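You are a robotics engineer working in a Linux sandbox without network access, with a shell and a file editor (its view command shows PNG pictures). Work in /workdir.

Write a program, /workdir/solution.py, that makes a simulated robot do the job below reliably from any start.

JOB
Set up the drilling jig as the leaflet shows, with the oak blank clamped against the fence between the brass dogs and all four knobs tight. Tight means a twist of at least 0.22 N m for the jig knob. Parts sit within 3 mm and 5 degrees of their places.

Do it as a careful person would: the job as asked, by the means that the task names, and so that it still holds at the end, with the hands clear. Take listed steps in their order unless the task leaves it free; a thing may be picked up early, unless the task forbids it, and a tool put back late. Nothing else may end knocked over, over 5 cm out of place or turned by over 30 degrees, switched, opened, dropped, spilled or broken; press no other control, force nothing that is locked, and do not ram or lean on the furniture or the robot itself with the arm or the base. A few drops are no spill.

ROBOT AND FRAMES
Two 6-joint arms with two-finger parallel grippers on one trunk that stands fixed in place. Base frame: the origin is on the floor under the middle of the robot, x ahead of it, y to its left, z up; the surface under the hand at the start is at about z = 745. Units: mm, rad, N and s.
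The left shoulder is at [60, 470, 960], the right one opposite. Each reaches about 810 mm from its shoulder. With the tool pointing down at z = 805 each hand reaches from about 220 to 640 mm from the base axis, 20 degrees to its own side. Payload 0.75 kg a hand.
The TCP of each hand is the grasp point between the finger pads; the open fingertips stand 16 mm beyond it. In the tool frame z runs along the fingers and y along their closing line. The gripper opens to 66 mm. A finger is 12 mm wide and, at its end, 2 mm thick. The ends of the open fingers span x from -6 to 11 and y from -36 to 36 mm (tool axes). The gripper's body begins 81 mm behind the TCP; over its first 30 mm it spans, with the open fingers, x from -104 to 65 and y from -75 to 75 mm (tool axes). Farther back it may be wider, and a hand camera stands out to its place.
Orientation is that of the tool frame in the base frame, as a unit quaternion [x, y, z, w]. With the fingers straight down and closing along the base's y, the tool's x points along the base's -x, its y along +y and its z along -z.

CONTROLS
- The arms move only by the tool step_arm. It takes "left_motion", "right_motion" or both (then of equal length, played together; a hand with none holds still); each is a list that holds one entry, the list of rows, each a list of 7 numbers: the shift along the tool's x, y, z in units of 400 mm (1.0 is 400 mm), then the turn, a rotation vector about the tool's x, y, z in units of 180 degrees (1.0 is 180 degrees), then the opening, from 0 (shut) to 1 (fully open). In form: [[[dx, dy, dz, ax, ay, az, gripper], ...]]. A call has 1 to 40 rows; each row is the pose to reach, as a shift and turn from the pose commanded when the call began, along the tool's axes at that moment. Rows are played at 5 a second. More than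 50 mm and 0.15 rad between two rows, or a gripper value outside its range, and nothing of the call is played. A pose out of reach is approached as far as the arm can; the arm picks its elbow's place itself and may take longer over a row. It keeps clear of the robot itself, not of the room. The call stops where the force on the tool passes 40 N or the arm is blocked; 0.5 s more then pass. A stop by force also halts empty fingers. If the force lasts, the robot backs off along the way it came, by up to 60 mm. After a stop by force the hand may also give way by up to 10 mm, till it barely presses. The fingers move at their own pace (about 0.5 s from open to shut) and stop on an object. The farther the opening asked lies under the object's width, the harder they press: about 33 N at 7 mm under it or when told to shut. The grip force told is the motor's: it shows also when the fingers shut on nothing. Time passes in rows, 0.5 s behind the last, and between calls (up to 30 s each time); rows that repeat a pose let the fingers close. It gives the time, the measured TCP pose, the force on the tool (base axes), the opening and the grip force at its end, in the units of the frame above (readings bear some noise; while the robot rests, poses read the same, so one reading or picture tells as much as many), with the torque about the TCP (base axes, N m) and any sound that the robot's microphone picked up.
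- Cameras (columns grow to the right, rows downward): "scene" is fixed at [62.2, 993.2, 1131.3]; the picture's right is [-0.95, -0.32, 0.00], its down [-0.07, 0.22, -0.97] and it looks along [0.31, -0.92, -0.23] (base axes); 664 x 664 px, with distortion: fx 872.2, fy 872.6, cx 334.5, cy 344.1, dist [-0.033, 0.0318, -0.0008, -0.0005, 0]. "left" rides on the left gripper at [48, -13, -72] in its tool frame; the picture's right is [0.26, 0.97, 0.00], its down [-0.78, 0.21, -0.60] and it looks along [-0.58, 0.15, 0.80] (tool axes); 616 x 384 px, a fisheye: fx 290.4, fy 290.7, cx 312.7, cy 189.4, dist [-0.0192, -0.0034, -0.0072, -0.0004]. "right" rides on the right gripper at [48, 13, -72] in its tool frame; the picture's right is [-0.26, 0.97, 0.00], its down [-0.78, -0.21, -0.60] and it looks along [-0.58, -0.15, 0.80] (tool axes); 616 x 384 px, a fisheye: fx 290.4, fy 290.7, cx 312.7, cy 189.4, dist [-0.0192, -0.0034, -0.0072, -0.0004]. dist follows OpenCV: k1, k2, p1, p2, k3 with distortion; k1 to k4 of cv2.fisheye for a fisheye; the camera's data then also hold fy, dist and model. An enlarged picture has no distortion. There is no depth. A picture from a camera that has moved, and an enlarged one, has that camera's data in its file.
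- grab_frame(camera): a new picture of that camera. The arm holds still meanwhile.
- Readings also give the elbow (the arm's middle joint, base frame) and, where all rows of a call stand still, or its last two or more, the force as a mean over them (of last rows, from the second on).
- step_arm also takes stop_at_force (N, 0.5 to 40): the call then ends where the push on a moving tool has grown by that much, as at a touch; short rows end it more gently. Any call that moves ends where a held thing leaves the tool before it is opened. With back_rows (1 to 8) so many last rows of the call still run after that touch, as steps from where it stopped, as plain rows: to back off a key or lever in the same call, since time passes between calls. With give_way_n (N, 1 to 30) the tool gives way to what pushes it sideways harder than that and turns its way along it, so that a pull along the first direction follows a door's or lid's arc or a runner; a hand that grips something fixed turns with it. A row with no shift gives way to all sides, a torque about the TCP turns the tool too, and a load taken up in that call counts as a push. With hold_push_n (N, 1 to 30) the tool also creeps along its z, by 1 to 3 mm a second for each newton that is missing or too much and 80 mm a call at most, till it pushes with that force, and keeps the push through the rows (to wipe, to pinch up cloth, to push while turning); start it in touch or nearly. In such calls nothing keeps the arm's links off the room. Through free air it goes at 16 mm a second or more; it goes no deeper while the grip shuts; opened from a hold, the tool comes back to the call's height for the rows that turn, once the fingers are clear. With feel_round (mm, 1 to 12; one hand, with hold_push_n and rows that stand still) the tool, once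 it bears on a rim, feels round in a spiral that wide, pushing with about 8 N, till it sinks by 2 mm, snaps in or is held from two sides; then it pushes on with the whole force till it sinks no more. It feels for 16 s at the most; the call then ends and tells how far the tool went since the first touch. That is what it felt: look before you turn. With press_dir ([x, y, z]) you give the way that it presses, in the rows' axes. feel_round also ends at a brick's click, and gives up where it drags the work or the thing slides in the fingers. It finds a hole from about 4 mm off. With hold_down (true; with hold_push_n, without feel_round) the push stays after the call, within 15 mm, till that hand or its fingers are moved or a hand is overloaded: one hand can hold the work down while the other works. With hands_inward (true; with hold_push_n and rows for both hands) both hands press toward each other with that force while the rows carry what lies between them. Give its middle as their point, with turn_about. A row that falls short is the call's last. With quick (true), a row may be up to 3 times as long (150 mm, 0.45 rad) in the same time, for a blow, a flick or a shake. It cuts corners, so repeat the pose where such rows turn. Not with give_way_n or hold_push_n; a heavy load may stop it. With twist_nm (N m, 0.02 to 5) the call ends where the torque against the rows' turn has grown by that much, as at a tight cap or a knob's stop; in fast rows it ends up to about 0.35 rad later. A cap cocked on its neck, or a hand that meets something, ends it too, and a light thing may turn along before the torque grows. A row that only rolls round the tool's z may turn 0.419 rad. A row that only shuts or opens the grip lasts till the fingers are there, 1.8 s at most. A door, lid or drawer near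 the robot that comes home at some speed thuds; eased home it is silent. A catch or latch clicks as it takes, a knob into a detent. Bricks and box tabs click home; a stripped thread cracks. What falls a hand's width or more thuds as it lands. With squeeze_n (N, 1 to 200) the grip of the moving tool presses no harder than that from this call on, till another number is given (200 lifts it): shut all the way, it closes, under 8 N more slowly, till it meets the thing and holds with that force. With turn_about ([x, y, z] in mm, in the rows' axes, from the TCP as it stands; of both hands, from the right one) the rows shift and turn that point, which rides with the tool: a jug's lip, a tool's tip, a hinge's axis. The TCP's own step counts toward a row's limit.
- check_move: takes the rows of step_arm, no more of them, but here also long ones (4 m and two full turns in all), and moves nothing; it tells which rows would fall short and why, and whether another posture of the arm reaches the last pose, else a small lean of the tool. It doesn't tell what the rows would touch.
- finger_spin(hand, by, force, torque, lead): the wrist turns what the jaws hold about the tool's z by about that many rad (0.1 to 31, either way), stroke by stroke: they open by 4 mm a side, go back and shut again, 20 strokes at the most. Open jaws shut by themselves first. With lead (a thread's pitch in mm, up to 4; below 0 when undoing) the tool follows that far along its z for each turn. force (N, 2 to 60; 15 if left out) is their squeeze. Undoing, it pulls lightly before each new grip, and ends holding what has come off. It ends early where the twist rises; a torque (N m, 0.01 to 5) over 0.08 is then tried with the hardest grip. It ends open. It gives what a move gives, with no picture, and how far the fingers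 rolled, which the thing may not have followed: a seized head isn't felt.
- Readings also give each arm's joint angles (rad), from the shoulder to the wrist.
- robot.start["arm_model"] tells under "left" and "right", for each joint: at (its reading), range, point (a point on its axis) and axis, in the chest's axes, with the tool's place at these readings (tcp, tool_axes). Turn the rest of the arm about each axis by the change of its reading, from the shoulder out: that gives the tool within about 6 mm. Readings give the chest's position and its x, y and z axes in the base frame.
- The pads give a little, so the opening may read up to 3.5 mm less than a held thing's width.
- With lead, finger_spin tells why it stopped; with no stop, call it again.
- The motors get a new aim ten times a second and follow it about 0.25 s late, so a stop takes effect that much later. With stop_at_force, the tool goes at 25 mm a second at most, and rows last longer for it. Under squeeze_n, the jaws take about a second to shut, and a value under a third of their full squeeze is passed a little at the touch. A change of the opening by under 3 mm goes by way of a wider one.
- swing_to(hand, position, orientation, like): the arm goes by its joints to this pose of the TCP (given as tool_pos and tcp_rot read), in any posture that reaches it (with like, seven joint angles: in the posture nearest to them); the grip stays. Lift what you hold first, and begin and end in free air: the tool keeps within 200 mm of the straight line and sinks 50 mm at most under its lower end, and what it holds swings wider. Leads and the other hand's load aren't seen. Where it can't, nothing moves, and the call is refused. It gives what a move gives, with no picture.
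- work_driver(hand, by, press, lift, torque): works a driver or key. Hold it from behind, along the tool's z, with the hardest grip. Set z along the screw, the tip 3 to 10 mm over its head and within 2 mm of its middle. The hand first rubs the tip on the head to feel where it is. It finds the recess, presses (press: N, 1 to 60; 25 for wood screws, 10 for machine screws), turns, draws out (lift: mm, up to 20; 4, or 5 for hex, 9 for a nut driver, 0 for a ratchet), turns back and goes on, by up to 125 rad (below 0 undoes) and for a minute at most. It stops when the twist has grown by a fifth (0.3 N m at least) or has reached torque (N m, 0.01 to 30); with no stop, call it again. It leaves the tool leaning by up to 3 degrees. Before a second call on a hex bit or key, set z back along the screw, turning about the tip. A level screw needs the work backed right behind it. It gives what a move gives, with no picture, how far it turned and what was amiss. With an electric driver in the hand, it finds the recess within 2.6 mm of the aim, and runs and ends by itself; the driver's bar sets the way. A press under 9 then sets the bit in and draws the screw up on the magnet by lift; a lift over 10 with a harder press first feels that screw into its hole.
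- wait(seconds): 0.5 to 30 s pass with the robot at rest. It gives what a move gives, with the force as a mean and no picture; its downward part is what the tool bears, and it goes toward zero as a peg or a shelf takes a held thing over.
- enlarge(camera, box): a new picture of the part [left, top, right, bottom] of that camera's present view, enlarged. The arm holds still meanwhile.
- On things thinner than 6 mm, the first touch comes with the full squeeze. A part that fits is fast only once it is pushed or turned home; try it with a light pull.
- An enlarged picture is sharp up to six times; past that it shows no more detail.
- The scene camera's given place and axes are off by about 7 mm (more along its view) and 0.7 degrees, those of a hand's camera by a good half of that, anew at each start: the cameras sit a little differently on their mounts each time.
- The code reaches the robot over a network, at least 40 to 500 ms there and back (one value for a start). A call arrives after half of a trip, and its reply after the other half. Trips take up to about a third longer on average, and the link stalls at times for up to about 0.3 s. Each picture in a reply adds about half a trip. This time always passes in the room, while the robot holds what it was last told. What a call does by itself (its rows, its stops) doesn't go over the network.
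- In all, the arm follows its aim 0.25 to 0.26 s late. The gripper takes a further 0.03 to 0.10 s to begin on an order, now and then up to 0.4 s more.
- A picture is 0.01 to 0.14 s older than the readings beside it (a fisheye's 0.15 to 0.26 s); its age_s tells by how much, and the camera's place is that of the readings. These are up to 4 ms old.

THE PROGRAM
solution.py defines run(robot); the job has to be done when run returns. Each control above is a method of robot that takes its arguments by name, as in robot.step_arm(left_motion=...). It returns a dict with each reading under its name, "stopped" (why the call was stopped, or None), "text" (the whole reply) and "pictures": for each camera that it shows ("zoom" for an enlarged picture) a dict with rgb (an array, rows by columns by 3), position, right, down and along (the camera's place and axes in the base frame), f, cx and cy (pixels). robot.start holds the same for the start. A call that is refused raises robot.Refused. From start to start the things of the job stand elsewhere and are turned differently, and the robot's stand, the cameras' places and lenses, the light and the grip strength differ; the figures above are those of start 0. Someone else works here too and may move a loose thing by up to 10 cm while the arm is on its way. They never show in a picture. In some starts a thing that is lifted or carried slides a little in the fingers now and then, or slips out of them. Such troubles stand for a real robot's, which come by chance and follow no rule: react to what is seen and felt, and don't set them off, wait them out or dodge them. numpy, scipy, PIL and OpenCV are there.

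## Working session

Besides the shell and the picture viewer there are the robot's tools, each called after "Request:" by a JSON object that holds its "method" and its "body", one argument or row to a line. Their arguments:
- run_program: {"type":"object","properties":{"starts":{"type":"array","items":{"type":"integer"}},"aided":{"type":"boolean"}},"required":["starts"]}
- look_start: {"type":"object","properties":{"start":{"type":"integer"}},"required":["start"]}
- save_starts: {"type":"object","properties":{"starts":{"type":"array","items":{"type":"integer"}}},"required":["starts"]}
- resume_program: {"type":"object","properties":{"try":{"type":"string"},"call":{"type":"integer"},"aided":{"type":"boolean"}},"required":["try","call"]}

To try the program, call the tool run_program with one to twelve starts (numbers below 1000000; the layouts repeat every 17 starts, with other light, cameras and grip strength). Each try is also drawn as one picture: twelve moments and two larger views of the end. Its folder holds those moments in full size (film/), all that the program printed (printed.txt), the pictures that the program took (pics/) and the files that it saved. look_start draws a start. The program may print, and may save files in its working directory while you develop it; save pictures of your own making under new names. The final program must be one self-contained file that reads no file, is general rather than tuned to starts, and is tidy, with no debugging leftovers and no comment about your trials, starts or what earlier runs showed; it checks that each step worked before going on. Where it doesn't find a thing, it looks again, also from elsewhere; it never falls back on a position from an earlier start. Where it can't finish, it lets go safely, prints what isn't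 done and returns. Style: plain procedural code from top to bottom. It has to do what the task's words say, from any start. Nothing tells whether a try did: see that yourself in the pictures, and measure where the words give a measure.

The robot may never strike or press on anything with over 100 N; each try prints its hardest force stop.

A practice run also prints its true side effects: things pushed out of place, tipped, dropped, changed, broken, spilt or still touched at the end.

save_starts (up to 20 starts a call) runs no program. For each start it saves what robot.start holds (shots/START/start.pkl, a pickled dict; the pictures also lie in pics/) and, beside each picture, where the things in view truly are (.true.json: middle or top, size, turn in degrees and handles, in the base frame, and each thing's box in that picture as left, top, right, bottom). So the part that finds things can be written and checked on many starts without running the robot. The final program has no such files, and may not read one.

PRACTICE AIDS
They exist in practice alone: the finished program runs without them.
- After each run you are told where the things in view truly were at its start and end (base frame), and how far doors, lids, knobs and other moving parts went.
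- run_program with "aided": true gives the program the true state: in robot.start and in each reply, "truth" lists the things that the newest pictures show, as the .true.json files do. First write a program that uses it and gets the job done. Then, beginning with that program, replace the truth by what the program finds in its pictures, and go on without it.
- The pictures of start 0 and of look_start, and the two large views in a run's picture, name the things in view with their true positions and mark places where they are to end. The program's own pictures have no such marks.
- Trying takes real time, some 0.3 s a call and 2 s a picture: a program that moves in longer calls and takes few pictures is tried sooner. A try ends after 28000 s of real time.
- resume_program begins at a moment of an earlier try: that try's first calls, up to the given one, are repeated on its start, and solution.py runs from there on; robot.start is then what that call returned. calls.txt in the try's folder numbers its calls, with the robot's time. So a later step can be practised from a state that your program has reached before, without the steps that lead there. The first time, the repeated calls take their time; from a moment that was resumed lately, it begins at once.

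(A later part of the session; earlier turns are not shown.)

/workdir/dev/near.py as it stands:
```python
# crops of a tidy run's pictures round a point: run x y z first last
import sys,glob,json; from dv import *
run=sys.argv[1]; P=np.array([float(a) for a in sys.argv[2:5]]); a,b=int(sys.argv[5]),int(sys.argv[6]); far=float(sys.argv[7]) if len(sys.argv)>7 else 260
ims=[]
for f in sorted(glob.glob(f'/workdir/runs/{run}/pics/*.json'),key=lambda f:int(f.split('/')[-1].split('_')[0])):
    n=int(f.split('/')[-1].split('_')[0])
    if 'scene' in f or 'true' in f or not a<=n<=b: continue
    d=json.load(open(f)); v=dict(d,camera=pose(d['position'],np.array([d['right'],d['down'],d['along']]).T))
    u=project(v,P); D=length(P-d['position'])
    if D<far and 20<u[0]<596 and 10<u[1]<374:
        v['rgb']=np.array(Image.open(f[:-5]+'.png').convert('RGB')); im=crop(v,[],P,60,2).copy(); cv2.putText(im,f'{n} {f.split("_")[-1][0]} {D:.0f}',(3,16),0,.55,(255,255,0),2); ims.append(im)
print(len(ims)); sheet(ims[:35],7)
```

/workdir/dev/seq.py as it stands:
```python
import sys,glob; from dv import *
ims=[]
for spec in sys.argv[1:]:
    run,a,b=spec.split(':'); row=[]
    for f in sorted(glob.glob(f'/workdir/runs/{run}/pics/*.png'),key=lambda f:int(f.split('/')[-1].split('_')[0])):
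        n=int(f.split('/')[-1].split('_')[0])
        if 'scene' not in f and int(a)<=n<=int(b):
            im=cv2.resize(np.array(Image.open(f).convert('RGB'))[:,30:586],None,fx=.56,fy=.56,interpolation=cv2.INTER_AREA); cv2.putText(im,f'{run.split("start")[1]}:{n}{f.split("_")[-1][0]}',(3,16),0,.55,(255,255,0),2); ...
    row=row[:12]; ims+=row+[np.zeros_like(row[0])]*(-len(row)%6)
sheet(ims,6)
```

```bash
cd /workdir/src; wc -l *.py; cat p4.py
```

```text
    83 devtail.py
    19 exphead.py
   241 p1.py
   375 p2.py
   262 p3.py
   281 p4.py
   211 p5.py
   481 p6.py
   224 p7.py
   269 p8.py
  2446 total


# ---------------------------------------------------------------- finding things

MAT_HALF = np.array([170.0, 400.0])
TABLE_BEYOND = np.array([[-45.0, -75.0], [70.0, 340.0]])
STOCK = {'fence': 1, 'blank': 1, 'insert': 1, 'arm': 2, 'dog': 2, 'post': 2, 'knob': 4, 'washer': 4}


def learn_tint(h, views):
    """The mat's colour in one camera, taken from all round the plate."""
    band = apply(WORLD['plate']['pose'], [[x, side * y, 0] for x in range(-200, 100, 10) for y in (175, 240, 310) for side in (-1, 1)])
    colours = []
    for view in views:
        uv = project(view, band)
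        colours.append(sample(view['rgb'], uv)[sample(view['clear'], uv) > 0])
    ARMS[h]['tint'] = np.median(np.vstack(colours), 0).astype(np.float32)


def measure_mat(views):
    low, high = WORLD['mat'] + [[-120], [120]]
    green, count = from_above(views, 'mat', MAT, low, high, 3)
    green = np.where(count > 0.02, green, 0.4).astype(np.float32)
    for _, x, y, _ in peaks(green, MAT_HALF[0] - 3, MAT_HALF[1] - 3, [0.0], low, 3, 12, 1, 0.2):
        WORLD['mat'] = np.array([x, y]) + [-MAT_HALF, MAT_HALF]


def rests(kind):
    """The ways a part can lie on a level surface: its pose about the middle of its footprint, the
    footprint's half sizes (the second is 0 where it is round) and its height."""
    solids = np.array(SHAPES[kind]['solids'])
    ways = [(pose(), solids[:, 2].max(), solids[:, 3].max(), solids[:, 5].max())]
    if kind == 'washer':
        return [(pose(8 * Z), 12, 0, 18)] + ways
    for turn in {'dog': [90 * Y, 55 * Y], 'post': [90 * Y, 55 * Y, 125 * Y], 'knob': [90 * Y, 50 * Y, 180 * Y]}.get(kind, [90 * X]):
        points = SHAPES[kind]['edges'][:, :3] @ rot(turn * DEG).T
        low, high = points.min(0), points.max(0)
        half = (high - low) / 2
        ways.append((pose(half[2] * Z - (low + high) / 2, rot(turn * DEG)), half[0], half[1] * (kind != 'knob'), 2 * half[2]))
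    return ways


def middle_of(kind, T):
    return apply(T, SHAPES[kind]['solids'][-1][5] / 2 * Z)


def overlaps(kind, point, others):
    """Whether a part with its middle at the point would have to overlap one of the others."""
    for other, T in others:
        _, _, half_x, half_y, _, top = np.array(SHAPES[other]['solids']).max(0)
        x, y, z = apply(inv(T), point)
        if other not in ('plate', 'strip') and (other != 'washer' or kind == 'washer'):
            if abs(x) < half_x + 5 and abs(y) < (half_y or half_x) + 5 and -12 < z < top + 10 * (other == 'washer'):
                return True
    return False


def best_views(kind, T, views, count):
    def worth(view):
        uv = project(view, apply(T, SHAPES[kind]['edges'][::3, :3]))
        return (sample(mask_for(view, kind), uv) > 0).mean() / length(view['camera'][:3, 3] - T[:3, 3])
    return [view for view in sorted(views, key=worth)[::-1][:count] if worth(view) > 0]


def filled(kind, T, views, others):
    """How much of the part's supposed picture has its colour."""
    points = np.vstack([solid_corners(solid) for solid in SHAPES[kind]['solids']])
    centre = points.mean(0)
    points = apply(T, np.vstack([centre + (points - centre) * share for share in (0.45, 0.6, 0.75)]))
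    values, others = [], [other for other in others if other[0] != 'plate' or kind != 'inlay']
    for view in views:
        uv = project(view, points)
        seen = (sample(mask_for(view, kind), uv) > 0) & ~shadowed(points, view['camera'][:3, 3], others)
        values += list(sample(likeness(view, kind), uv)[seen])
    return float(np.mean(values)) if values else 0.0


def belief(kind, match, fill):
    """How sure a find is, from the shares of its edges and of its colour that are there.
    A vivid colour tells much; bare steel may show none."""
    sure = match * min(1.0, fill / 0.45) + 0.15 * (kind in ('dog', 'post', 'arm')) * ramp(fill, 0.5, 0.75)
    return max(sure, (match - 0.12) * (kind == 'washer'))


def doubts(kind, T):
    """How often a closer look has shown no such part at this place."""
    return sum(other == kind and length(place - middle_of(kind, T)) < 12 for other, place in WORLD['refuted'])


def try_place(kind, start, views, others):
    """Fit a part from a rough pose: lying level, or else leaning on something.
    A washer is so small that a slight lean cannot be told from the views' errors."""
    size = 290 / min(length(view['camera'][:3, 3] - start[:3, 3]) for view in views)
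    level, leaning, half = (15, 15, 0.7, 0.4, 0.4, 15), (15, 15, 6, 15, 15, 15), np.ptp(part_points(kind), axis=0) / 2
    tips = [about(start[:3, 3], np.r_[0, 0, min(0.45, 12 / half[1 - k]) * half[1 - k], sign * min(0.45, 12 / half[1 - k]) * start[:3, k]]) @ start
            for k in (0, 1) for sign in (-1, 1) if abs(start[2, 2]) > 0.9]
    best = dict(score=-1.0)
    for T, spread, enough in [(start, level, 1.0), (start, leaning, 0.85)] + [(T, leaning, 0.7) for T in tips]:
        for by_colour in (3, 0) if kind == 'washer' else (3,):
            if best['score'] < enough and (len(views) > 1 or spread is level):
                found = fit(kind, T, views, spread, (max(10, 8 * size), 7, 5, 3, 3, 2, 2)[1 - by_colour // 3:], others, by_colour=by_colour)
                found['score'] = found['match'] * min(1, found['good'] / 25, 0.4 + 2 * found['seen']) - 0.06 * (spread is leaning)
                if kind == 'washer':
                    eyes = apply(inv(found['pose']), [view['camera'][:3, 3] for view in views])
                    found['score'] *= ramp((eyes[:, 2] / np.linalg.norm(eyes, axis=1)).max(), 0.4, 0.65)
                    if found['pose'][2, 2] > 0.94 and abs(found['pose'][2, 3] - start[2, 3]) < 4.5:
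                        found['pose'] = pose([*found['pose'][:2, 3], start[2, 3]])
                best = max(best, found, key=lambda f: f['score'])
    return best


def jiggle(kind, found, views, others, floor):
    """Refit an unclear find from many poses round it that touch the floor."""
    random, points = np.random.default_rng(0), part_points(kind)
    found['score'] -= 0.015 * max(0, abs(apply(found['pose'], points)[:, 2].min() - floor) - 3)
    for _ in range(30):
        T = found['pose'] @ spin(random.uniform(0, SHAPES[kind]['period']))
        T = about(middle_of(kind, T), random.normal(0, [5, 5, 0, 0.2, 0.2, 0.2])) @ T
        T = shifted(T, (floor - apply(T, points)[:, 2].min()) * Z)
        other = fit(kind, T, views, (5, 5, 0.7, 10, 10, 10), (6, 5, 3, 3, 2, 2), others)
        other['score'] = other['match'] * min(1, other['good'] / 25, 0.4 + 2 * other['seen']) - 0.06
        found = max(found, other, key=lambda f: f['score'])
    return found


def likely_places(kind, views, z, half_x, half_y, low, high):
    """Places and headings on the level z where the colours suit a footprint, or the edges a washer."""
    yaws = np.arange(0, np.pi / 2 if half_x == half_y else np.pi, min(0.3, 8 / half_x)) if half_y else [0.0]
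    found = peaks(from_above(views, kind, z, low, high, 2)[0], half_x, half_y, yaws, low, 2, 6, STOCK[kind] + 3, 0.22)
    if kind == 'washer':
        found += peaks(ring_maps(views, z, low, high, 1.25, [ring_kernel(1.25)])[0], 1, 0, yaws, low, 1.25, 6, 14, 0.33)
    return [place[1:] for place in found]


def look_alikes(kind, rest):
    """The turns of a resting part that its footprint does not tell apart."""
    if kind == 'knob':
        return np.arange(2 if abs(rest[2, 2]) > 0.9 else 12) * np.pi / 6
    return (0, np.pi) if kind == 'arm' or (kind in ('dog', 'post') and rest[2, 2] < 0.9) else (0,)


def facing(T, view):
    """From 0 to 1, how squarely a view shows a face of the washer at T."""
    eye = apply(inv(T), view['camera'][:3, 3])
    return abs(eye[2]) / length(eye)


def fit_leaning(x, y, yaw, floor, views, others):
    """Fit a washer that leans about a level axis. Seen edge on, any line would pass for it, so only
    the views that show its face decide on its score. Returns the score, the pose and those views."""
    starts = [pose([x, y, floor + 12 * np.sin(tilt)], rot(yaw * Z) @ rot(tilt * X)) for tilt in np.array([35, 62, 90, 118, 145]) * DEG]
    near, spread = best_views('washer', starts[2], views, 8), (4, 4, 2, 10, 10, 10)
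    if near:
        T = max((fit('washer', T, near[:5], spread, (5, 4, 3, 2, 2), others) for T in starts), key=lambda f: f['match'] * f['good'])['pose']
        near = [view for view in near if facing(T, view) > 0.25][:4]
    if not near:
        return 0.0, starts[2], near
    found = fit('washer', T, near, spread, (3, 2, 2), others)
    T = found['pose'] @ spin(np.pi * (found['pose'][2, 2] < 0), X)
    return found['match'] * min(1, found['good'] / 70) * (T[2, 2] < 0.88) * ramp(max(facing(T, view) for view in near), 0.2, 0.3), T, near


def leaning_washers(views, low, high, levels, ground, lowest):
    """Fits at the places where an oval shows that a washer may lean on something or stand on edge."""
    aspects, yaws = zip(*product((0.3, 0.48, 0.7), np.arange(12) * np.pi / 12))
    kernels, fits = [ring_kernel(1.25, *shape) for shape in zip(aspects, yaws)], []
    for level in levels:
        for _, x, y, yaw in summits(ring_maps(views, level + 11, low, high, 1.25, kernels), yaws, low, 1.25, 11, 14 + len(views), 0.36):
            floor = np.clip(level, *(-headroom(heights, np.array([[x, y, 0]])) for heights in (lowest, ground)))
            if abs(floor - level) < 15:
                fits.append(fit_leaning(x, y, yaw, floor, views, things()))
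    return fits


def search(kind, views, low, high, levels, most):
    """Parts of a kind that lie at about these levels within a rectangle and are not known yet, the surest first."""
    others, candidates = things(), []
    ground = height_map(others if kind == 'washer' else [(p['kind'], p['pose']) for p in [WORLD['plate']] + mounted()], kind == 'washer')
    lowest, usual = -widened(-ground, 8), int(kind == 'washer' and len(levels) > 1)
    for level, (way, (rest, half_x, half_y, height)) in product(levels, enumerate(rests(kind))):
        for x, y, yaw in likely_places(kind, views, level + height / 2, half_x, half_y, low, high):
            floor = -headroom(ground, np.array([[x, y, 0]]))
            middle = np.array([x, y, floor + height / 2])
            taken = others + [(kind, T) for score, T, _ in candidates if score > 0.85]
            if abs(floor - level) > 17 or overlaps(kind, middle, taken):
                continue
            starts = [pose([x, y, floor], rot((yaw + turn) * Z)) @ rest for turn in look_alikes(kind, rest)]
            near = best_views(kind, starts[0], views, 3)
            if not near:
                continue
            found = max((try_place(kind, start, near, others) for start in starts), key=lambda f: f['score'])
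            if kind == 'knob' and len(near) > 1 and 0.3 < found['score'] < 0.7 and filled(kind, found['pose'], near, others) > 0.4:
                found = jiggle(kind, found, near, others, floor)
            T = shifted(found['pose'], np.clip(-1 - headroom(lowest, apply(found['pose'], part_points(kind))), 0, 5) * Z)
            candidates.append((found['score'] * (1 if way == usual else 0.95 - 0.1 * usual), T, near))
    if usual and all(score < 0.8 for score, _, _ in candidates):
        candidates += leaning_washers(views, low, high, levels, ground, lowest)
    chosen = []
    for _ in range(most):
        scores = [dict(score=belief(kind, score * 0.8 ** doubts(kind, T), filled(kind, T, near, others)), pose=T)
                  for score, T, near in candidates if not overlaps(kind, middle_of(kind, T), others)]
        if scores:
            chosen.append(max(scores, key=lambda found: found['score']))
            others.append((kind, chosen[-1]['pose']))
    return chosen


def mounted():
    return [part for part in PARTS if part['home'] is not None]


def loose(kind):
    return [part for part in PARTS if part['kind'] == kind and part['pose'] is not None and part['home'] is None]


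def missing(kind):
    """The parts of a kind that are neither in a hand nor at a known place."""
    return [p for p in PARTS if p['kind'] == kind and p['pose'] is None and not any(arm['held'] is p for arm in ARMS.values())]


def locate(kinds, views, bounds, least, levels=(MAT - 3,)):
    """Give the missing parts the places that the views show within the bounds; says whether none is missing then."""
    bounds = np.clip(bounds, *(WORLD['mat'] + TABLE_BEYOND))
    for kind in kinds:
        parts = missing(kind)
        for part, found in zip(parts, search(kind, views, *bounds, levels, len(parts)) if parts and views else []):
            print('  found', kind, found['pose'][:3, 3], 'tilt %.0f score %.2f' % (np.degrees(np.arccos(min(1, found['pose'][2, 2]))), found['score']))  # dev
            if found['score'] > least:
                part['pose'] = found['pose']
    return not any(missing(kind) for kind in kinds)


def add_strips():
    """The washers lie in pairs on thin strips of wood, which the fingers have to miss."""
    washers = [part['pose'][:3, 3] for part in loose('washer')]
    for k, a in enumerate(washers):
        for b in washers[:k]:
            if length(a - b) < 85:
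                PARTS.append(new_part('strip', pose([*(a + b)[:2] / 2, MAT], rot(np.arctan2(*(a - b)[1::-1]) * Z))))


def new_part(kind, T=None):
    """Home: its pose in the plate's frame once it is mounted. Failed: the grasps that did not work on it.
    Pushes: the ways in which it was nudged."""
    return dict(kind=kind, pose=T, home=None, failed=[], staged=0, pushes=[])


def round_the_plate(offsets):
    return [np.r_[WORLD['plate']['pose'][:2, 3] + offset, MAT] for offset in offsets]


def first_survey():
    return views_of(round_the_plate([(70, 300), (-70, 300), (-200, 300), (-200, 70), (-200, -100), (-190, -340), (-50, -380), (90, -340)]), 290)


def second_survey():
    return views_of(round_the_plate([(40, -420), (-130, -420), (-130, -240), (40, -220), (-20, 0), (-170, -10), (-140, 220), (30, 220),
                                     (40, 390), (-140, 390)]), 250, 0.3)


def side_survey():
    return views_of(round_the_plate([(100, 470), (-30, 470), (-170, 470), (-170, 630), (-30, 630), (100, 630)]), 270, -0.3)


def look_for(kind, last=None):
    """Seek a missing part: round the place where it was last, then all over the mat, then beside it."""
    levels, count, views = (MAT - 3, MAT + 30, MAT + 48, MAT + 66), len(missing(kind)), []
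    if last is not None:
        centre = np.r_[last[:2, 3], MAT]
        for yaw, offsets in ((0.0, [(-20, 45, 0), (20, -45, 0)]), (0.5, [(70, 60, 0), (-80, 60, 0), (-80, -60, 0), (70, -60, 0)])):
            views += views_of(centre + offsets, 250, yaw)
            reach = 135 + np.array(SHAPES[kind]['solids'])[:, 2].max()
            locate([kind], views, centre[:2] + [[-reach], [reach]], 0.6, levels)
            if len(missing(kind)) < count:
                break
    for survey, margin, least in ((first_survey, 90, 0.6), (second_survey, 90, 0.53), (side_survey, 400, 0.48)):
        if len(missing(kind)) == count:
            views += survey()
            locate([kind], views, WORLD['mat'] + [[-margin], [margin]], least, levels)
    WORLD['log'] += [('search', view, 'plate', WORLD['plate'].copy()) for view in views]  # dev
    return len(missing(kind)) < count
```

```bash
cd /workdir/src; cat p8.py
```

```text
# ---------------------------------------------------------------- the job

# the leaflet's steps in order: part, its name and its home, from its place (mm) and heading (degrees) on the plate
STEPS = [(kind, f'{side} {name}'.strip(), pose((x, sign * y, z), rot(yaw * DEG * Z)))
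         for kind, name, (x, y, z), yaw in [('insert', 'square insert', (29, 0, 12), 0), ('fence', 'fence', (70, 0, 30), 90),
                                            ('washer', 'fence washer', (70, 120, 66), 0), ('knob', 'fence knob', (70, 120, 68), 0),
                                            ('dog', 'brass dog', (30, 90.2, 12), 0), ('blank', 'oak blank', (31, 0, 30), 90),
                                            ('post', 'heel post', (-70, 55, 12), 0), ('arm', 'clamp arm', (-22, 55, 48), 0),
                                            ('washer', 'clamp washer', (-22, 55, 62), 0), ('knob', 'clamp knob', (-22, 55, 64), 0)]
         for side, sign in ([('left', 1), ('right', -1)] if y else [('', 0)])]


def find_plate(views):
    """Find the plate in the first pictures, or else from other places high over the table."""
    places = [('right', -250, 0.2), ('right', -60, 0.3), ('right', -450, 0.2), ('left', 100, 0.3), ('left', 300, 0.2)]
    while views or places:
        if not views:
            h, y, tilt = places.pop(0)
            travel(h, hand_pose([360, y, 1000], 0, tilt))
            views.append(look(h))
        view = views.pop(0)
        found = search_plate(view)
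        if found:
            WORLD['plate']['pose'] = found['pose']
            add_sighting(view, found)
            solve_errors()
            return view['hand']
    raise GaveUp('the plate is not to be seen')


def get_bearings(robot):
    """Find the plate, calibrate both arms on it and find the loose parts."""
    WORLD.update(plate=new_part('plate'), mat=np.array([[200.0, -800], [750, 800]]), refuted=[])
    PARTS.extend(new_part(kind) for kind, count in STOCK.items() for _ in range(count))
    views = [make_view(h, robot.start['pictures'][h]) for h in ('right', 'left')]
    for h, arm in ARMS.items():
        resync(h, arm['command'])
    first = find_plate(views)
    WORLD['mat'] = WORLD['plate']['pose'][:2, 3] + [-50, 0] + np.array([-MAT_HALF, MAT_HALF])
    close = [view for h in sorted(ARMS, key=lambda h: h != first) for view in calibrate(h, 9)]
    views = first_survey()
    for view in close + views:
        aim_view(view)
    for h in ARMS:
        learn_tint(h, [view for view in close + views if view['hand'] == h])
    measure_mat(views)
    bounds = WORLD['mat'] + [[-90], [90]]
    if not locate(STOCK, views, bounds, 0.6):
        views += second_survey()
        locate(STOCK, views, bounds, 0.53)
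    add_strips()
    WORLD['log'] += [('survey', view, 'plate', WORLD['plate'].copy()) for view in close + views]  # dev


def next_plan(kind, parts, home):
    """The best plan to bring one of the loose parts to a home, or None. Parts on that home's side come first."""
    plate = WORLD['plate']['pose']
    goal = plate @ shifted(home, FITS[kind]['free'])
    best, plans = np.inf, [None]
    for aside, part in sorted(((abs(p['pose'][1, 3] - plate[1, 3] - 2.5 * home[1, 3]) / 250, p) for p in parts), key=lambda option: option[0]):
        if aside + EASY / 2 < best:
            plan = plan_for(part, goal)
            if plan['cost'] + aside < best:
                best = plan['cost'] + aside
                plans.append(plan)
    return plans[-1]


def put_back(h):
    """Lift the held part clear and return it to where it was taken from."""
    part = ARMS[h]['held']
    move_to(h, shifted(true_pose(h), 40 * Z), 6.0, free=False)
    if holding(h):
        set_down(h, part['last'], part['last'])
    elif ARMS[h]['width'] > 0.8:
        shed(h)
    else:
        lose(part, held_pose(h))


def mount(part, home, found):
    """Note that a part is at its home; a knob keeps its height and heading on the thread."""
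    knob = part['kind'] == 'knob'
    part.update(home=pose([*home[:2, 3], found[2, 3]], rot(heading(found) * Z)) if knob else home, free=FREE_RUN)
    move_plate(WORLD['plate']['pose'])


def settle(h, part, home):
    """Check a part that lies at or near its home, and push or press it the rest of the way; says whether it is home."""
    kind, place = part['kind'], inv(WORLD['plate']['pose']) @ part['pose']
    home = min(variants(kind, home), key=lambda V: length(gap(V, place)[3:]))
    place = shifted(home, [place[0, 3] - home[0, 3], 0, 0] if kind == 'blank' else 7.5 * Z * (kind == 'knob'))
    for attempt in range(6):
        found = check_at(h, part, place)
        if found is None:
            lose(part, part['pose'])
            return False
        plate, T = WORLD['plate']['pose'], found['pose']
        if kind == 'insert':
            T = shifted(home, 8 * Z * (found['match'] < 0.9))
        part['pose'], miss = plate @ T, gap(home, T)
        if kind == 'blank':
            miss[0] = min(miss[0], 0.0)
            short = 80 * abs(miss[5]) - miss[0]
            if short < 1.6 + 0.3 * attempt or miss[2] > 3 or attempt == 5:
                break
            h, place = shove(part, rear_of(part, plate[:3, 0], MAT + 38), plate[:3, 0], short + 5 + 2 * attempt), home
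        elif kind in PRESS_POINTS:
            points = np.array(PRESS_POINTS[kind])
            proud = (apply(T, points) - apply(home, points))[:, 2]
            k = attempt % 5 if kind == 'insert' else proud.argmax()
            if (proud[k] < 1.6 + 0.4 * attempt and (attempt or kind != 'insert')) or length(miss[:2]) > 5 or attempt == 5:
                break
            h = press(part, apply(part['pose'], points[k]), proud[k])
        else:
            break
    if length(miss[:2]) > 3 or miss[2] > {'knob': 12, 'washer': 5}.get(kind, 3) or (kind == 'knob' and miss[2] < 3.5):
        return False
    mount(part, home, T)
    return True


def lies_near(part, home):
    """Whether a loose part lies where a push or a press may bring it home."""
    kind, place = part['kind'], inv(WORLD['plate']['pose']) @ part['pose']
    miss = min((gap(V, place) for V in variants(kind, home)), key=lambda d: length(d[3:]))
    if kind == 'blank':
        return -26 < miss[0] < 3 and abs(miss[1]) < 2.5 and length(miss[3:]) < 0.15
    return kind != 'knob' and length(miss[:2]) < 4 and length(miss[3:]) < 0.2


def sticks(h):
    """Whether the held part stays behind when it is gently lifted."""
    start = true_pose(h)
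    move_to(h, shifted(start, 12 * Z), 4.0, free=False)
    if true_pose(h)[2, 3] > start[2, 3] + 4.5:
        return False
    move_to(h, start, 4.0, free=False)
    return True


def stays_in(plan):
    """Whether a part that did not go in as planned is best let go at its place: it has slipped out
    of the fingers right over it, has tipped in them after entering, or sticks there."""
    h, kind = plan['hand'], plan['part']['kind']
    miss = gap(plan['target'], held_pose(h))
    if length(miss[:2]) > 12 or miss[2] > 80:
        return False
    if not holding(h):
        return kind != 'knob' and (ARMS[h]['width'] < 0.8 or miss[2] < FITS[kind]['stages'][0][0] - 2)
    return sticks(h)


def stage(plan):
    """Carry a part to the place from which it is to be taken anew."""
    if pick(plan):
        set_down(plan['hand'], plan['target'], plan['lands'])
        plan['part']['staged'] += 1
        plan['part']['failed'].remove(plan['key'])


def install(kind, home):
    """Bring one part of a kind to its home on the plate, trying again whenever a step fails; returns the part.
    One that has slipped away before is used first, since it may lie in the way of others."""
    for attempt in range(18):
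        for part in missing(kind):
            if 'last' in part:
                look_for(kind, part.pop('last'))
        for part in loose(kind):
            if lies_near(part, home) and attempt % 2 and settle(busy_hand(), part, home):
                return part
        strays = [part for part in loose(kind) if part['failed']]
        if any(len(part['pushes']) < 3 and not holds_at(kind, part['pose'], clearance_maps(things(part))) and nudge(part) for part in strays):
            continue
        plan = next_plan(kind, strays, home) or next_plan(kind, loose(kind), home)
        if plan is None and ((missing(kind) and look_for(kind)) or any(nudge(part) for part in loose(kind))):
            continue
        if plan is None:
            raise GaveUp('it is not to be seen, or no hand can take it to its place')
        h, part = plan['hand'], plan['part']
        if len(part['failed']) > 1 and plan['cost'] > 9 + 4 * len(part['pushes']) + 6 * (kind == 'washer' or 'lands' in plan) and nudge(part):
            continue
        print('==', kind, home[:3, 3], h, 'cost %.1f' % plan['cost'], 'staged' * ('lands' in plan), 'call', WORLD['robot'].n, WORLD['robot'].log[-1]['r'].get('time_s'))  # dev
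        if 'lands' in plan:
            stage(plan)
        elif pick(plan) and not put_in(plan) and not stays_in(plan):
            put_back(h)
        elif ARMS[h]['held']:
            let_go(h)
            part['pose'] = plan['target'] if part['pose'] is None else part['pose']
            if settle(h, part, home):
                return part
    raise GaveUp('it did not go in')


def fetch_early():
    """Move the parts that the growing jig would shield to places where they stay within reach."""
    homes = [(kind, WORLD['plate']['pose'] @ home) for kind, _, home in STEPS]
    for kind in ('dog', 'blank', 'post', 'arm', 'knob'):
        last = max(k for k, step in enumerate(STEPS) if step[0] == kind)
        for part in loose(kind):
            later = clearance_maps(things(part) + homes[:last])
            sources, shielded = (holds_at(kind, part['pose'], maps) for maps in (clearance_maps(things(part)), later))
            if effort(kind, shielded) > max(effort(kind, sources) + 1.5, EASY):
                plan = staging_plan(part, sources, seats(kind, homes[last][1], later), later)
                if plan['cost'] < np.inf:
                    stage(plan)


def do_step(kind, home):
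    """Put a part in; a knob is also screwed tight, and put on anew if it has come off."""
    if kind == 'knob' and not any(part['kind'] == 'knob' and part['home'][0, 3] < 0 for part in mounted()):
        for blank in [part for part in mounted() if part['kind'] == 'blank']:
            views_of([blank['pose'][:3, 3]], 200, 0.0, 15)
            if not settle(busy_hand(), blank, blank['home']):
                raise GaveUp('the blank has left its place')
    part = next((part for part in mounted() if part['kind'] == kind and length(gap(part['home'], home)[:2]) < 5), None)
    for _ in range(5):
        part = part or install(kind, home)
        if kind == 'fence':
            overview(busy_hand())
        if kind != 'knob' or tighten(part, home):
            return
        if check_at(busy_hand(), part, part['home']) is None:
            lose(part, part['pose'])
            part = None
    raise GaveUp('it did not come tight')


def clear_hands():
    """Let go of whatever the fingers hold, where it cannot fall, and take both hands away."""
    for h, arm in ARMS.items():
        if arm['held'] and holding(h) and sticks(h):
            let_go(h)
        elif arm['held']:
            put_back(h)
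        elif arm['opening'] < FULL_OPENING:
            set_fingers(h, arm['width'] + 8, squeeze_n=200)
            withdraw(h)
        park(h)


def persist(action, *arguments):
    """Carry out an action; if it fails, clear the hands and begin it once more."""
    try:
        action(*arguments)
    except Exception:
        print('RETRY', traceback.format_exc()[-700:])  # dev
        clear_hands()
        action(*arguments)


def run(robot):
    begin(robot)
    WORLD['log'] = Log()  # dev
    steps = list(STEPS)
    try:
        get_bearings(robot)
        persist(fetch_early)
        while steps:
            keep_state(len(STEPS) - len(steps))  # dev
            persist(do_step, steps[0][0], steps[0][2])
            steps.pop(0)
        print('The jig is set up.')
    except Exception as reason:
        print(f'Stopped at the {steps[0][1]}: {reason}. Not done: {", ".join(step[1] for step in steps)}.')
    clear_hands()
```

```bash
cd /workdir/dev; python near.py 043_start111 641 -330 746 0 1200 450
```

```text
91
```

View /workdir/v/a.png

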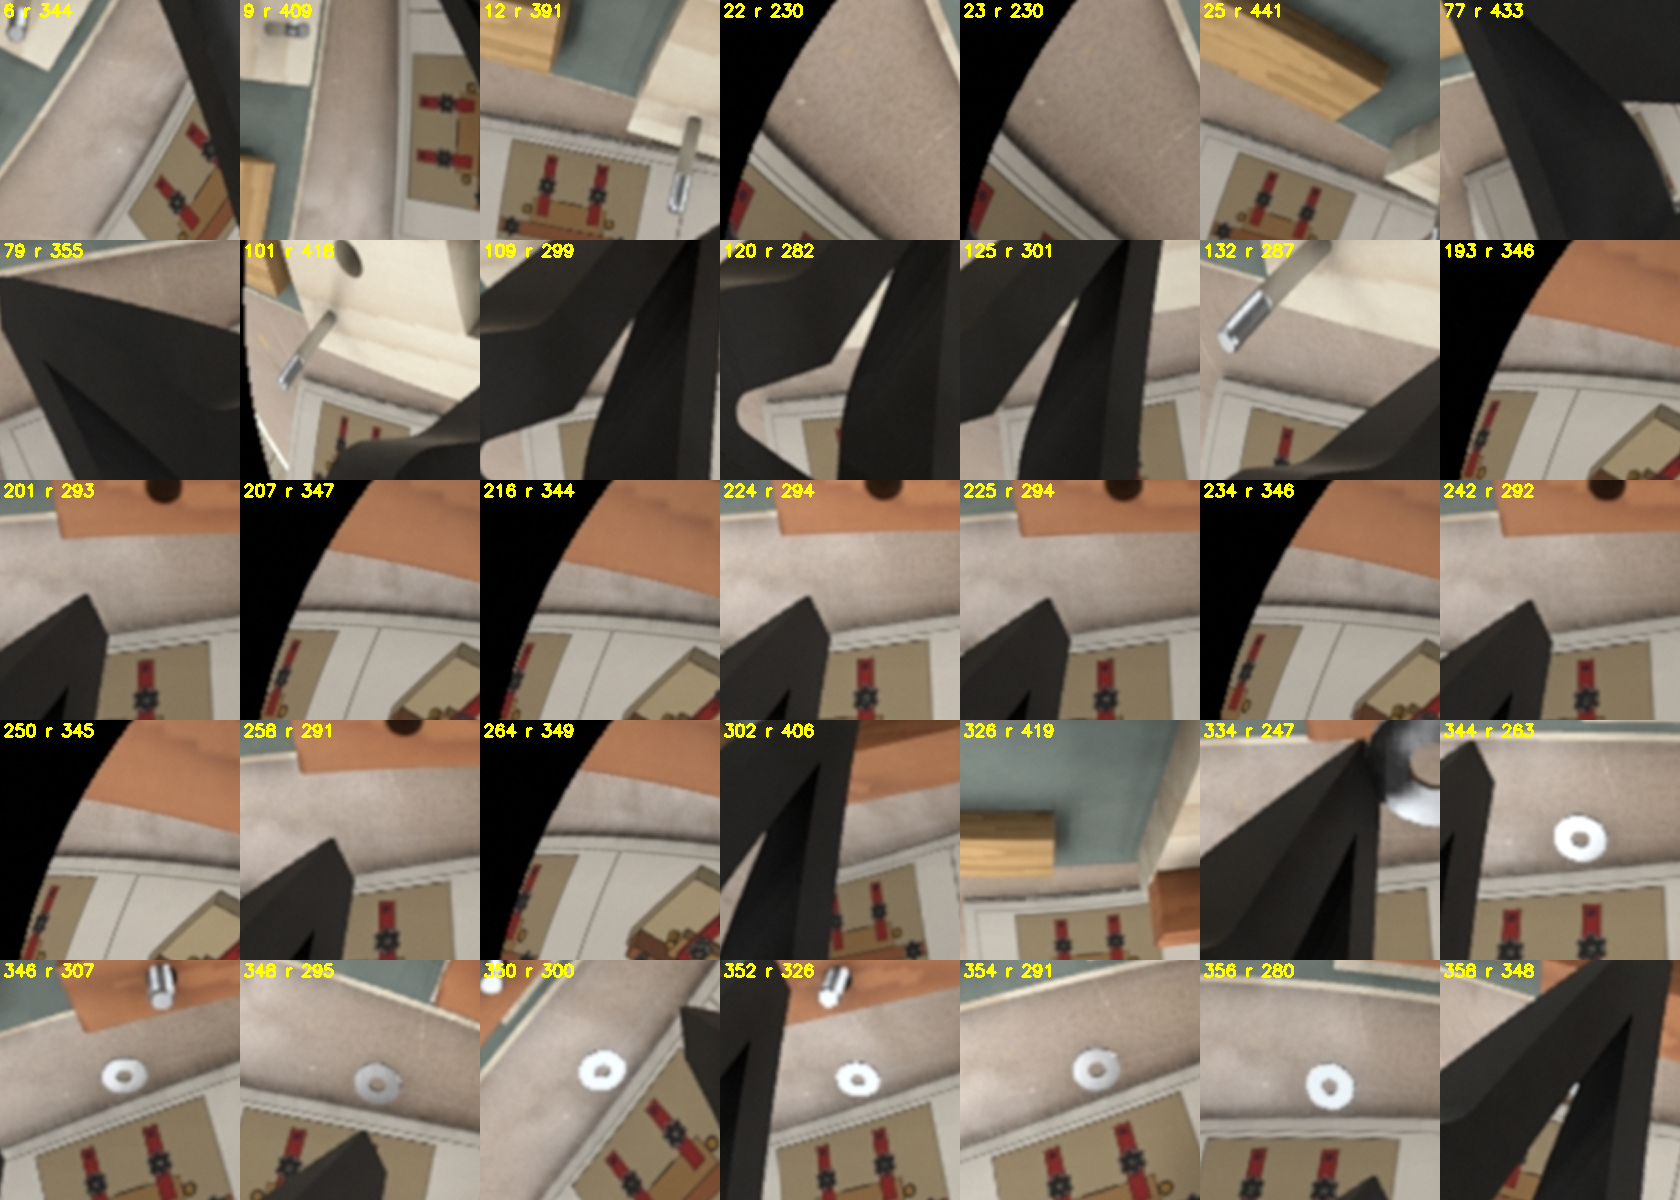

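```bash
cd /workdir/dev; python seq.py 043_start111:320:350 043_start111:352:380; sed -n 318,346p ../runs/043_start111/calls.txt; cat dv.py; cat mock.py | head -80
```

```text
318 612.0 s grab_frame
319 614.2 s step_arm
320 614.5 s grab_frame
321 631.4 s step_arm
322 634.6 s step_arm
323 634.9 s grab_frame
324 636.9 s step_arm
325 637.2 s grab_frame
326 639.4 s step_arm
327 639.7 s grab_frame
328 643.1 s step_arm
329 646.3 s step_arm
330 646.6 s grab_frame
331 649.0 s step_arm
332 649.2 s grab_frame
333 652.1 s step_arm
334 652.4 s grab_frame
335 654.5 s step_arm
336 654.8 s grab_frame
337 657.2 s step_arm
338 657.5 s grab_frame
339 689.5 s step_arm
340 689.8 s grab_frame
341 692.2 s step_arm
342 692.5 s grab_frame
343 694.9 s step_arm
344 695.1 s grab_frame
345 697.6 s step_arm
346 697.9 s grab_frame
import pickle,json,glob,numpy as np,cv2,time
from PIL import Image
import core; from core import *
np.set_printoptions(suppress=True,linewidth=200,precision=2)
def unpack(v):
    if v['rgb'].ndim==3: return v
    return dict(v,rgb=cv2.imdecode(v['rgb'],1),clear=np.unpackbits(v['clear']).reshape(384,616),open=np.unpackbits(v['open']).reshape(384,616))
def views(run): return pickle.load(open(f'/workdir/runs/{run}/views.pkl','rb'))
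def truth(st):
    seen={}
    for f in glob.glob(f'/workdir/shots/{st%17}/pics/*.true.json'):
        d=json.load(open(f)); L=d if isinstance(d,list) else d.get('things',d)
        for t in L: seen[(t['name'],tuple(t['centre']))]=t
    return list(seen.values())
def big(view,scale=2): return cv2.resize(view['rgb'],None,fx=scale,fy=scale,interpolation=cv2.INTER_CUBIC)
def dots(im,view,P,col=(0,255,0)):
    scale=im.shape[1]/616
    for u,v in (project(view,P)+.5)*scale-.5:
        if abs(u)<9000 and abs(v)<9000: cv2.circle(im,(int(round(u)),int(round(v))),1 if scale>2.5 else 0,col,-1)
    return im
def overlay(im,view,kind,T,col=(0,255,0)):
    rows,_=outline(kind,apply(inv(T),view['camera'][:3,3])); return dots(im,view,apply(T,rows[:,:3]),col)
def crop(view,things,centre,half=60,scale=4):
    im=big(view,scale)
    for k,(kind,T) in enumerate(things): overlay(im,view,kind,T,[(0,255,0),(255,0,255),(0,255,255)][k%3])
    u,v=project(view,np.array(centre,float)); u=int(np.clip(u,half,616-half)); v=int(np.clip(v,half,384-half))
    return im[(v-half)*scale:(v+half)*scale,(u-half)*scale:(u+half)*scale]
def sheet(ims,cols,name='a'):
    H=max(i.shape[0] for i in ims);W=max(i.shape[1] for i in ims)
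    ims=[np.pad(i,((0,H-i.shape[0]),(0,W-i.shape[1]),(0,0))) for i in ims]; ims+=[ims[0]*0]*(-len(ims)%cols)
    Image.fromarray(np.vstack([np.hstack(ims[i:i+cols]) for i in range(0,len(ims),cols)])).save(f'/workdir/v/{name}.png')
class Fake:
    def __init__(s,start): s.start=start
KIND={'square insert':'insert','cherry fence':'fence','oak blank':'blank','brass dog':'dog','blue heel post':'post','red clamp arm':'arm','wide washer':'washer','jig knob':'knob'}
def tparts(st):
    "truth carried into my frame by way of the plate"
    L=truth(st); pl=[x for x in L if 'plate' in x['name']][0]
    M=WORLD['plate']['pose']@inv(pose([*pl['centre'][:2],756],rot((pl['yaw']+90)*DEG*Z)))
    return [(KIND[t['name']],apply(M,t['centre']),t) for t in L if t['name'] in KIND]
import sys,pickle,time,os,contextlib,io
import full as c; from full import *
class Mock:
    class Refused(Exception): pass
    def __init__(s,start): s.start=start; s.q={}; s.w={'left':66,'right':66}; s.t=0; s.cmd={}; s.rows=0
    def reply(s):
        r=dict(stopped=None,text='',time_s=s.t)
        for h in ARMS:
            q=s.q[h]; T=chain(h,q)
            r.update({h+'_joint angles':np.insert(q*SIGN[h],2,0),h+'_tool_pos':T[:3,3],h+'_tcp_rot':Rotation.from_matrix(T[:3,:3]).as_quat(),h+'_gripper_width':s.w[h],h+'_ft_force':[0,0,0],h+'_torque':[0,0,.5 if getattr(s,'left',1)<=0 else .05],h+'_finger_force':9})
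        return r
    def step_arm(s,left_motion=None,right_motion=None,**kw):
        h='left' if left_motion else 'right'; rows=(left_motion or right_motion)[0]; assert 1<=len(rows)<=40
        last=pose()
        for row in rows:
            D=pose(np.array(row[:3])*400,rot(np.array(row[3:6])*np.pi)); d=gap(last,D); roll=length((inv(last)@D)[:2,2])<1e-6 and length(d[:3])<1e-3
            assert length(d[:3])<50 and length(d[3:])<(.419 if roll else .15),(d,roll); assert 0<=row[6]<=1; last=D
        f=sys._getframe(1)
        while f.f_code.co_name!='send': f=f.f_back
        q=f.f_locals['q']; assert np.all(q>LOW-.08) and np.all(q<HIGH+.08),q
        s.q[h]=q-ARMS[h]['lag'][:,0]; s.t+=len(rows)*.2+.8; s.rows+=len(rows)
        names=[]
        while f: names.append(f); f=f.f_back
        N=[f.f_code.co_name for f in names]
        if 'start_thread' in N and 'poise' not in N and 'find_way_in' not in N: s.q[h]=ARMS[h]['q']
        s.w[h]=rows[-1][6]*66
        if not s.w[h]: s.w[h]=35 if 'tighten' in N else ARMS[h]['held']['width']-1 if ARMS[h]['held'] else names[N.index('pick')].f_locals['width']-1 if 'pick' in N else 0
        if 'turn_knob' in N:
            L=names[N.index('turn_knob')].f_locals; a=min(L['start']-L['end'],s.left); s.left-=a; s.phase=L['start']-a if s.left>0 or a>0 else s.phase
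            if s.left<=0 and 'twist_nm' in kw: return dict(s.reply(),stopped='twist')
        if 'start_thread' in N: s.left=37; s.phase=0
        return s.reply()
    def grab_frame(s,camera): s.t+=.5; return dict(s.reply(),pictures={camera:None})
    def swing_to(s,**kw): return s.reply()
def fake_fit(kind,start,views,*a,**k):
    f=sys._getframe(1); N=[]
    while f: N.append(f.f_code.co_name); f=f.f_back
    if 'see_knob' in N and kind=='knob':
        z=68 if start[0,3]>WORLD['plate']['pose'][0,3]+20 else 64
        start=pose([*start[:2,3],MAT+z+M.left/2/np.pi*1.25],rot(M.phase*Z))
    return dict(pose=start,match=1,good=100,seen=1,covariance=np.eye(6))
c.fit=fake_fit; c.filled=lambda *a:1; c.make_view=lambda h,p:dict(tool=true_pose(h),still=True,hand=h,camera=true_pose(h)@pose([48,0,-73])); c.keep_state=lambda k:0; c.BUDGET=1000; c.learn_lag=lambda *a:0
for st in [int(a) for a in sys.argv[1:]]:
    n,W,A,P=pickle.load(open(f'det{st}.pkl','rb')); M=Mock(None); rb=Proxy(M); t0=time.time()
    def begin(robot):
        WORLD.clear(); WORLD.update(W,robot=robot,refuted=[]); ARMS.clear(); ARMS.update(A); PARTS[:]=[new_part(p['kind'],p['pose']) for p in P]
        for h,a in ARMS.items(): a['adrift']=False; a['lag'][:,1]=0; M.q[h]=a['q']
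        robot.log.append(dict(r=M.reply()))
    c.begin=begin; c.get_bearings=lambda r:0
    with open(f'/tmp/mock{st}.txt','w') as f, contextlib.redirect_stdout(f): c.job(rb)
    L=open(f'/tmp/mock{st}.txt').read().split('\n')
    print(st,'cpu %.0f robot %.0f calls %d'%(time.time()-t0,M.t,rb.n),L[-2][:90],'| staged',[l.split()[1] for l in L if 'staged' in l],[' '.join(l.split()[1:6:2]) for l in L if l.startswith('tighten')],[l.split()[1:4:2] for l in L if l.startswith('  pushed')],[l[8:60] for l in L if l.startswith('  early') and 'inf' in l])
```

View /workdir/v/a.png

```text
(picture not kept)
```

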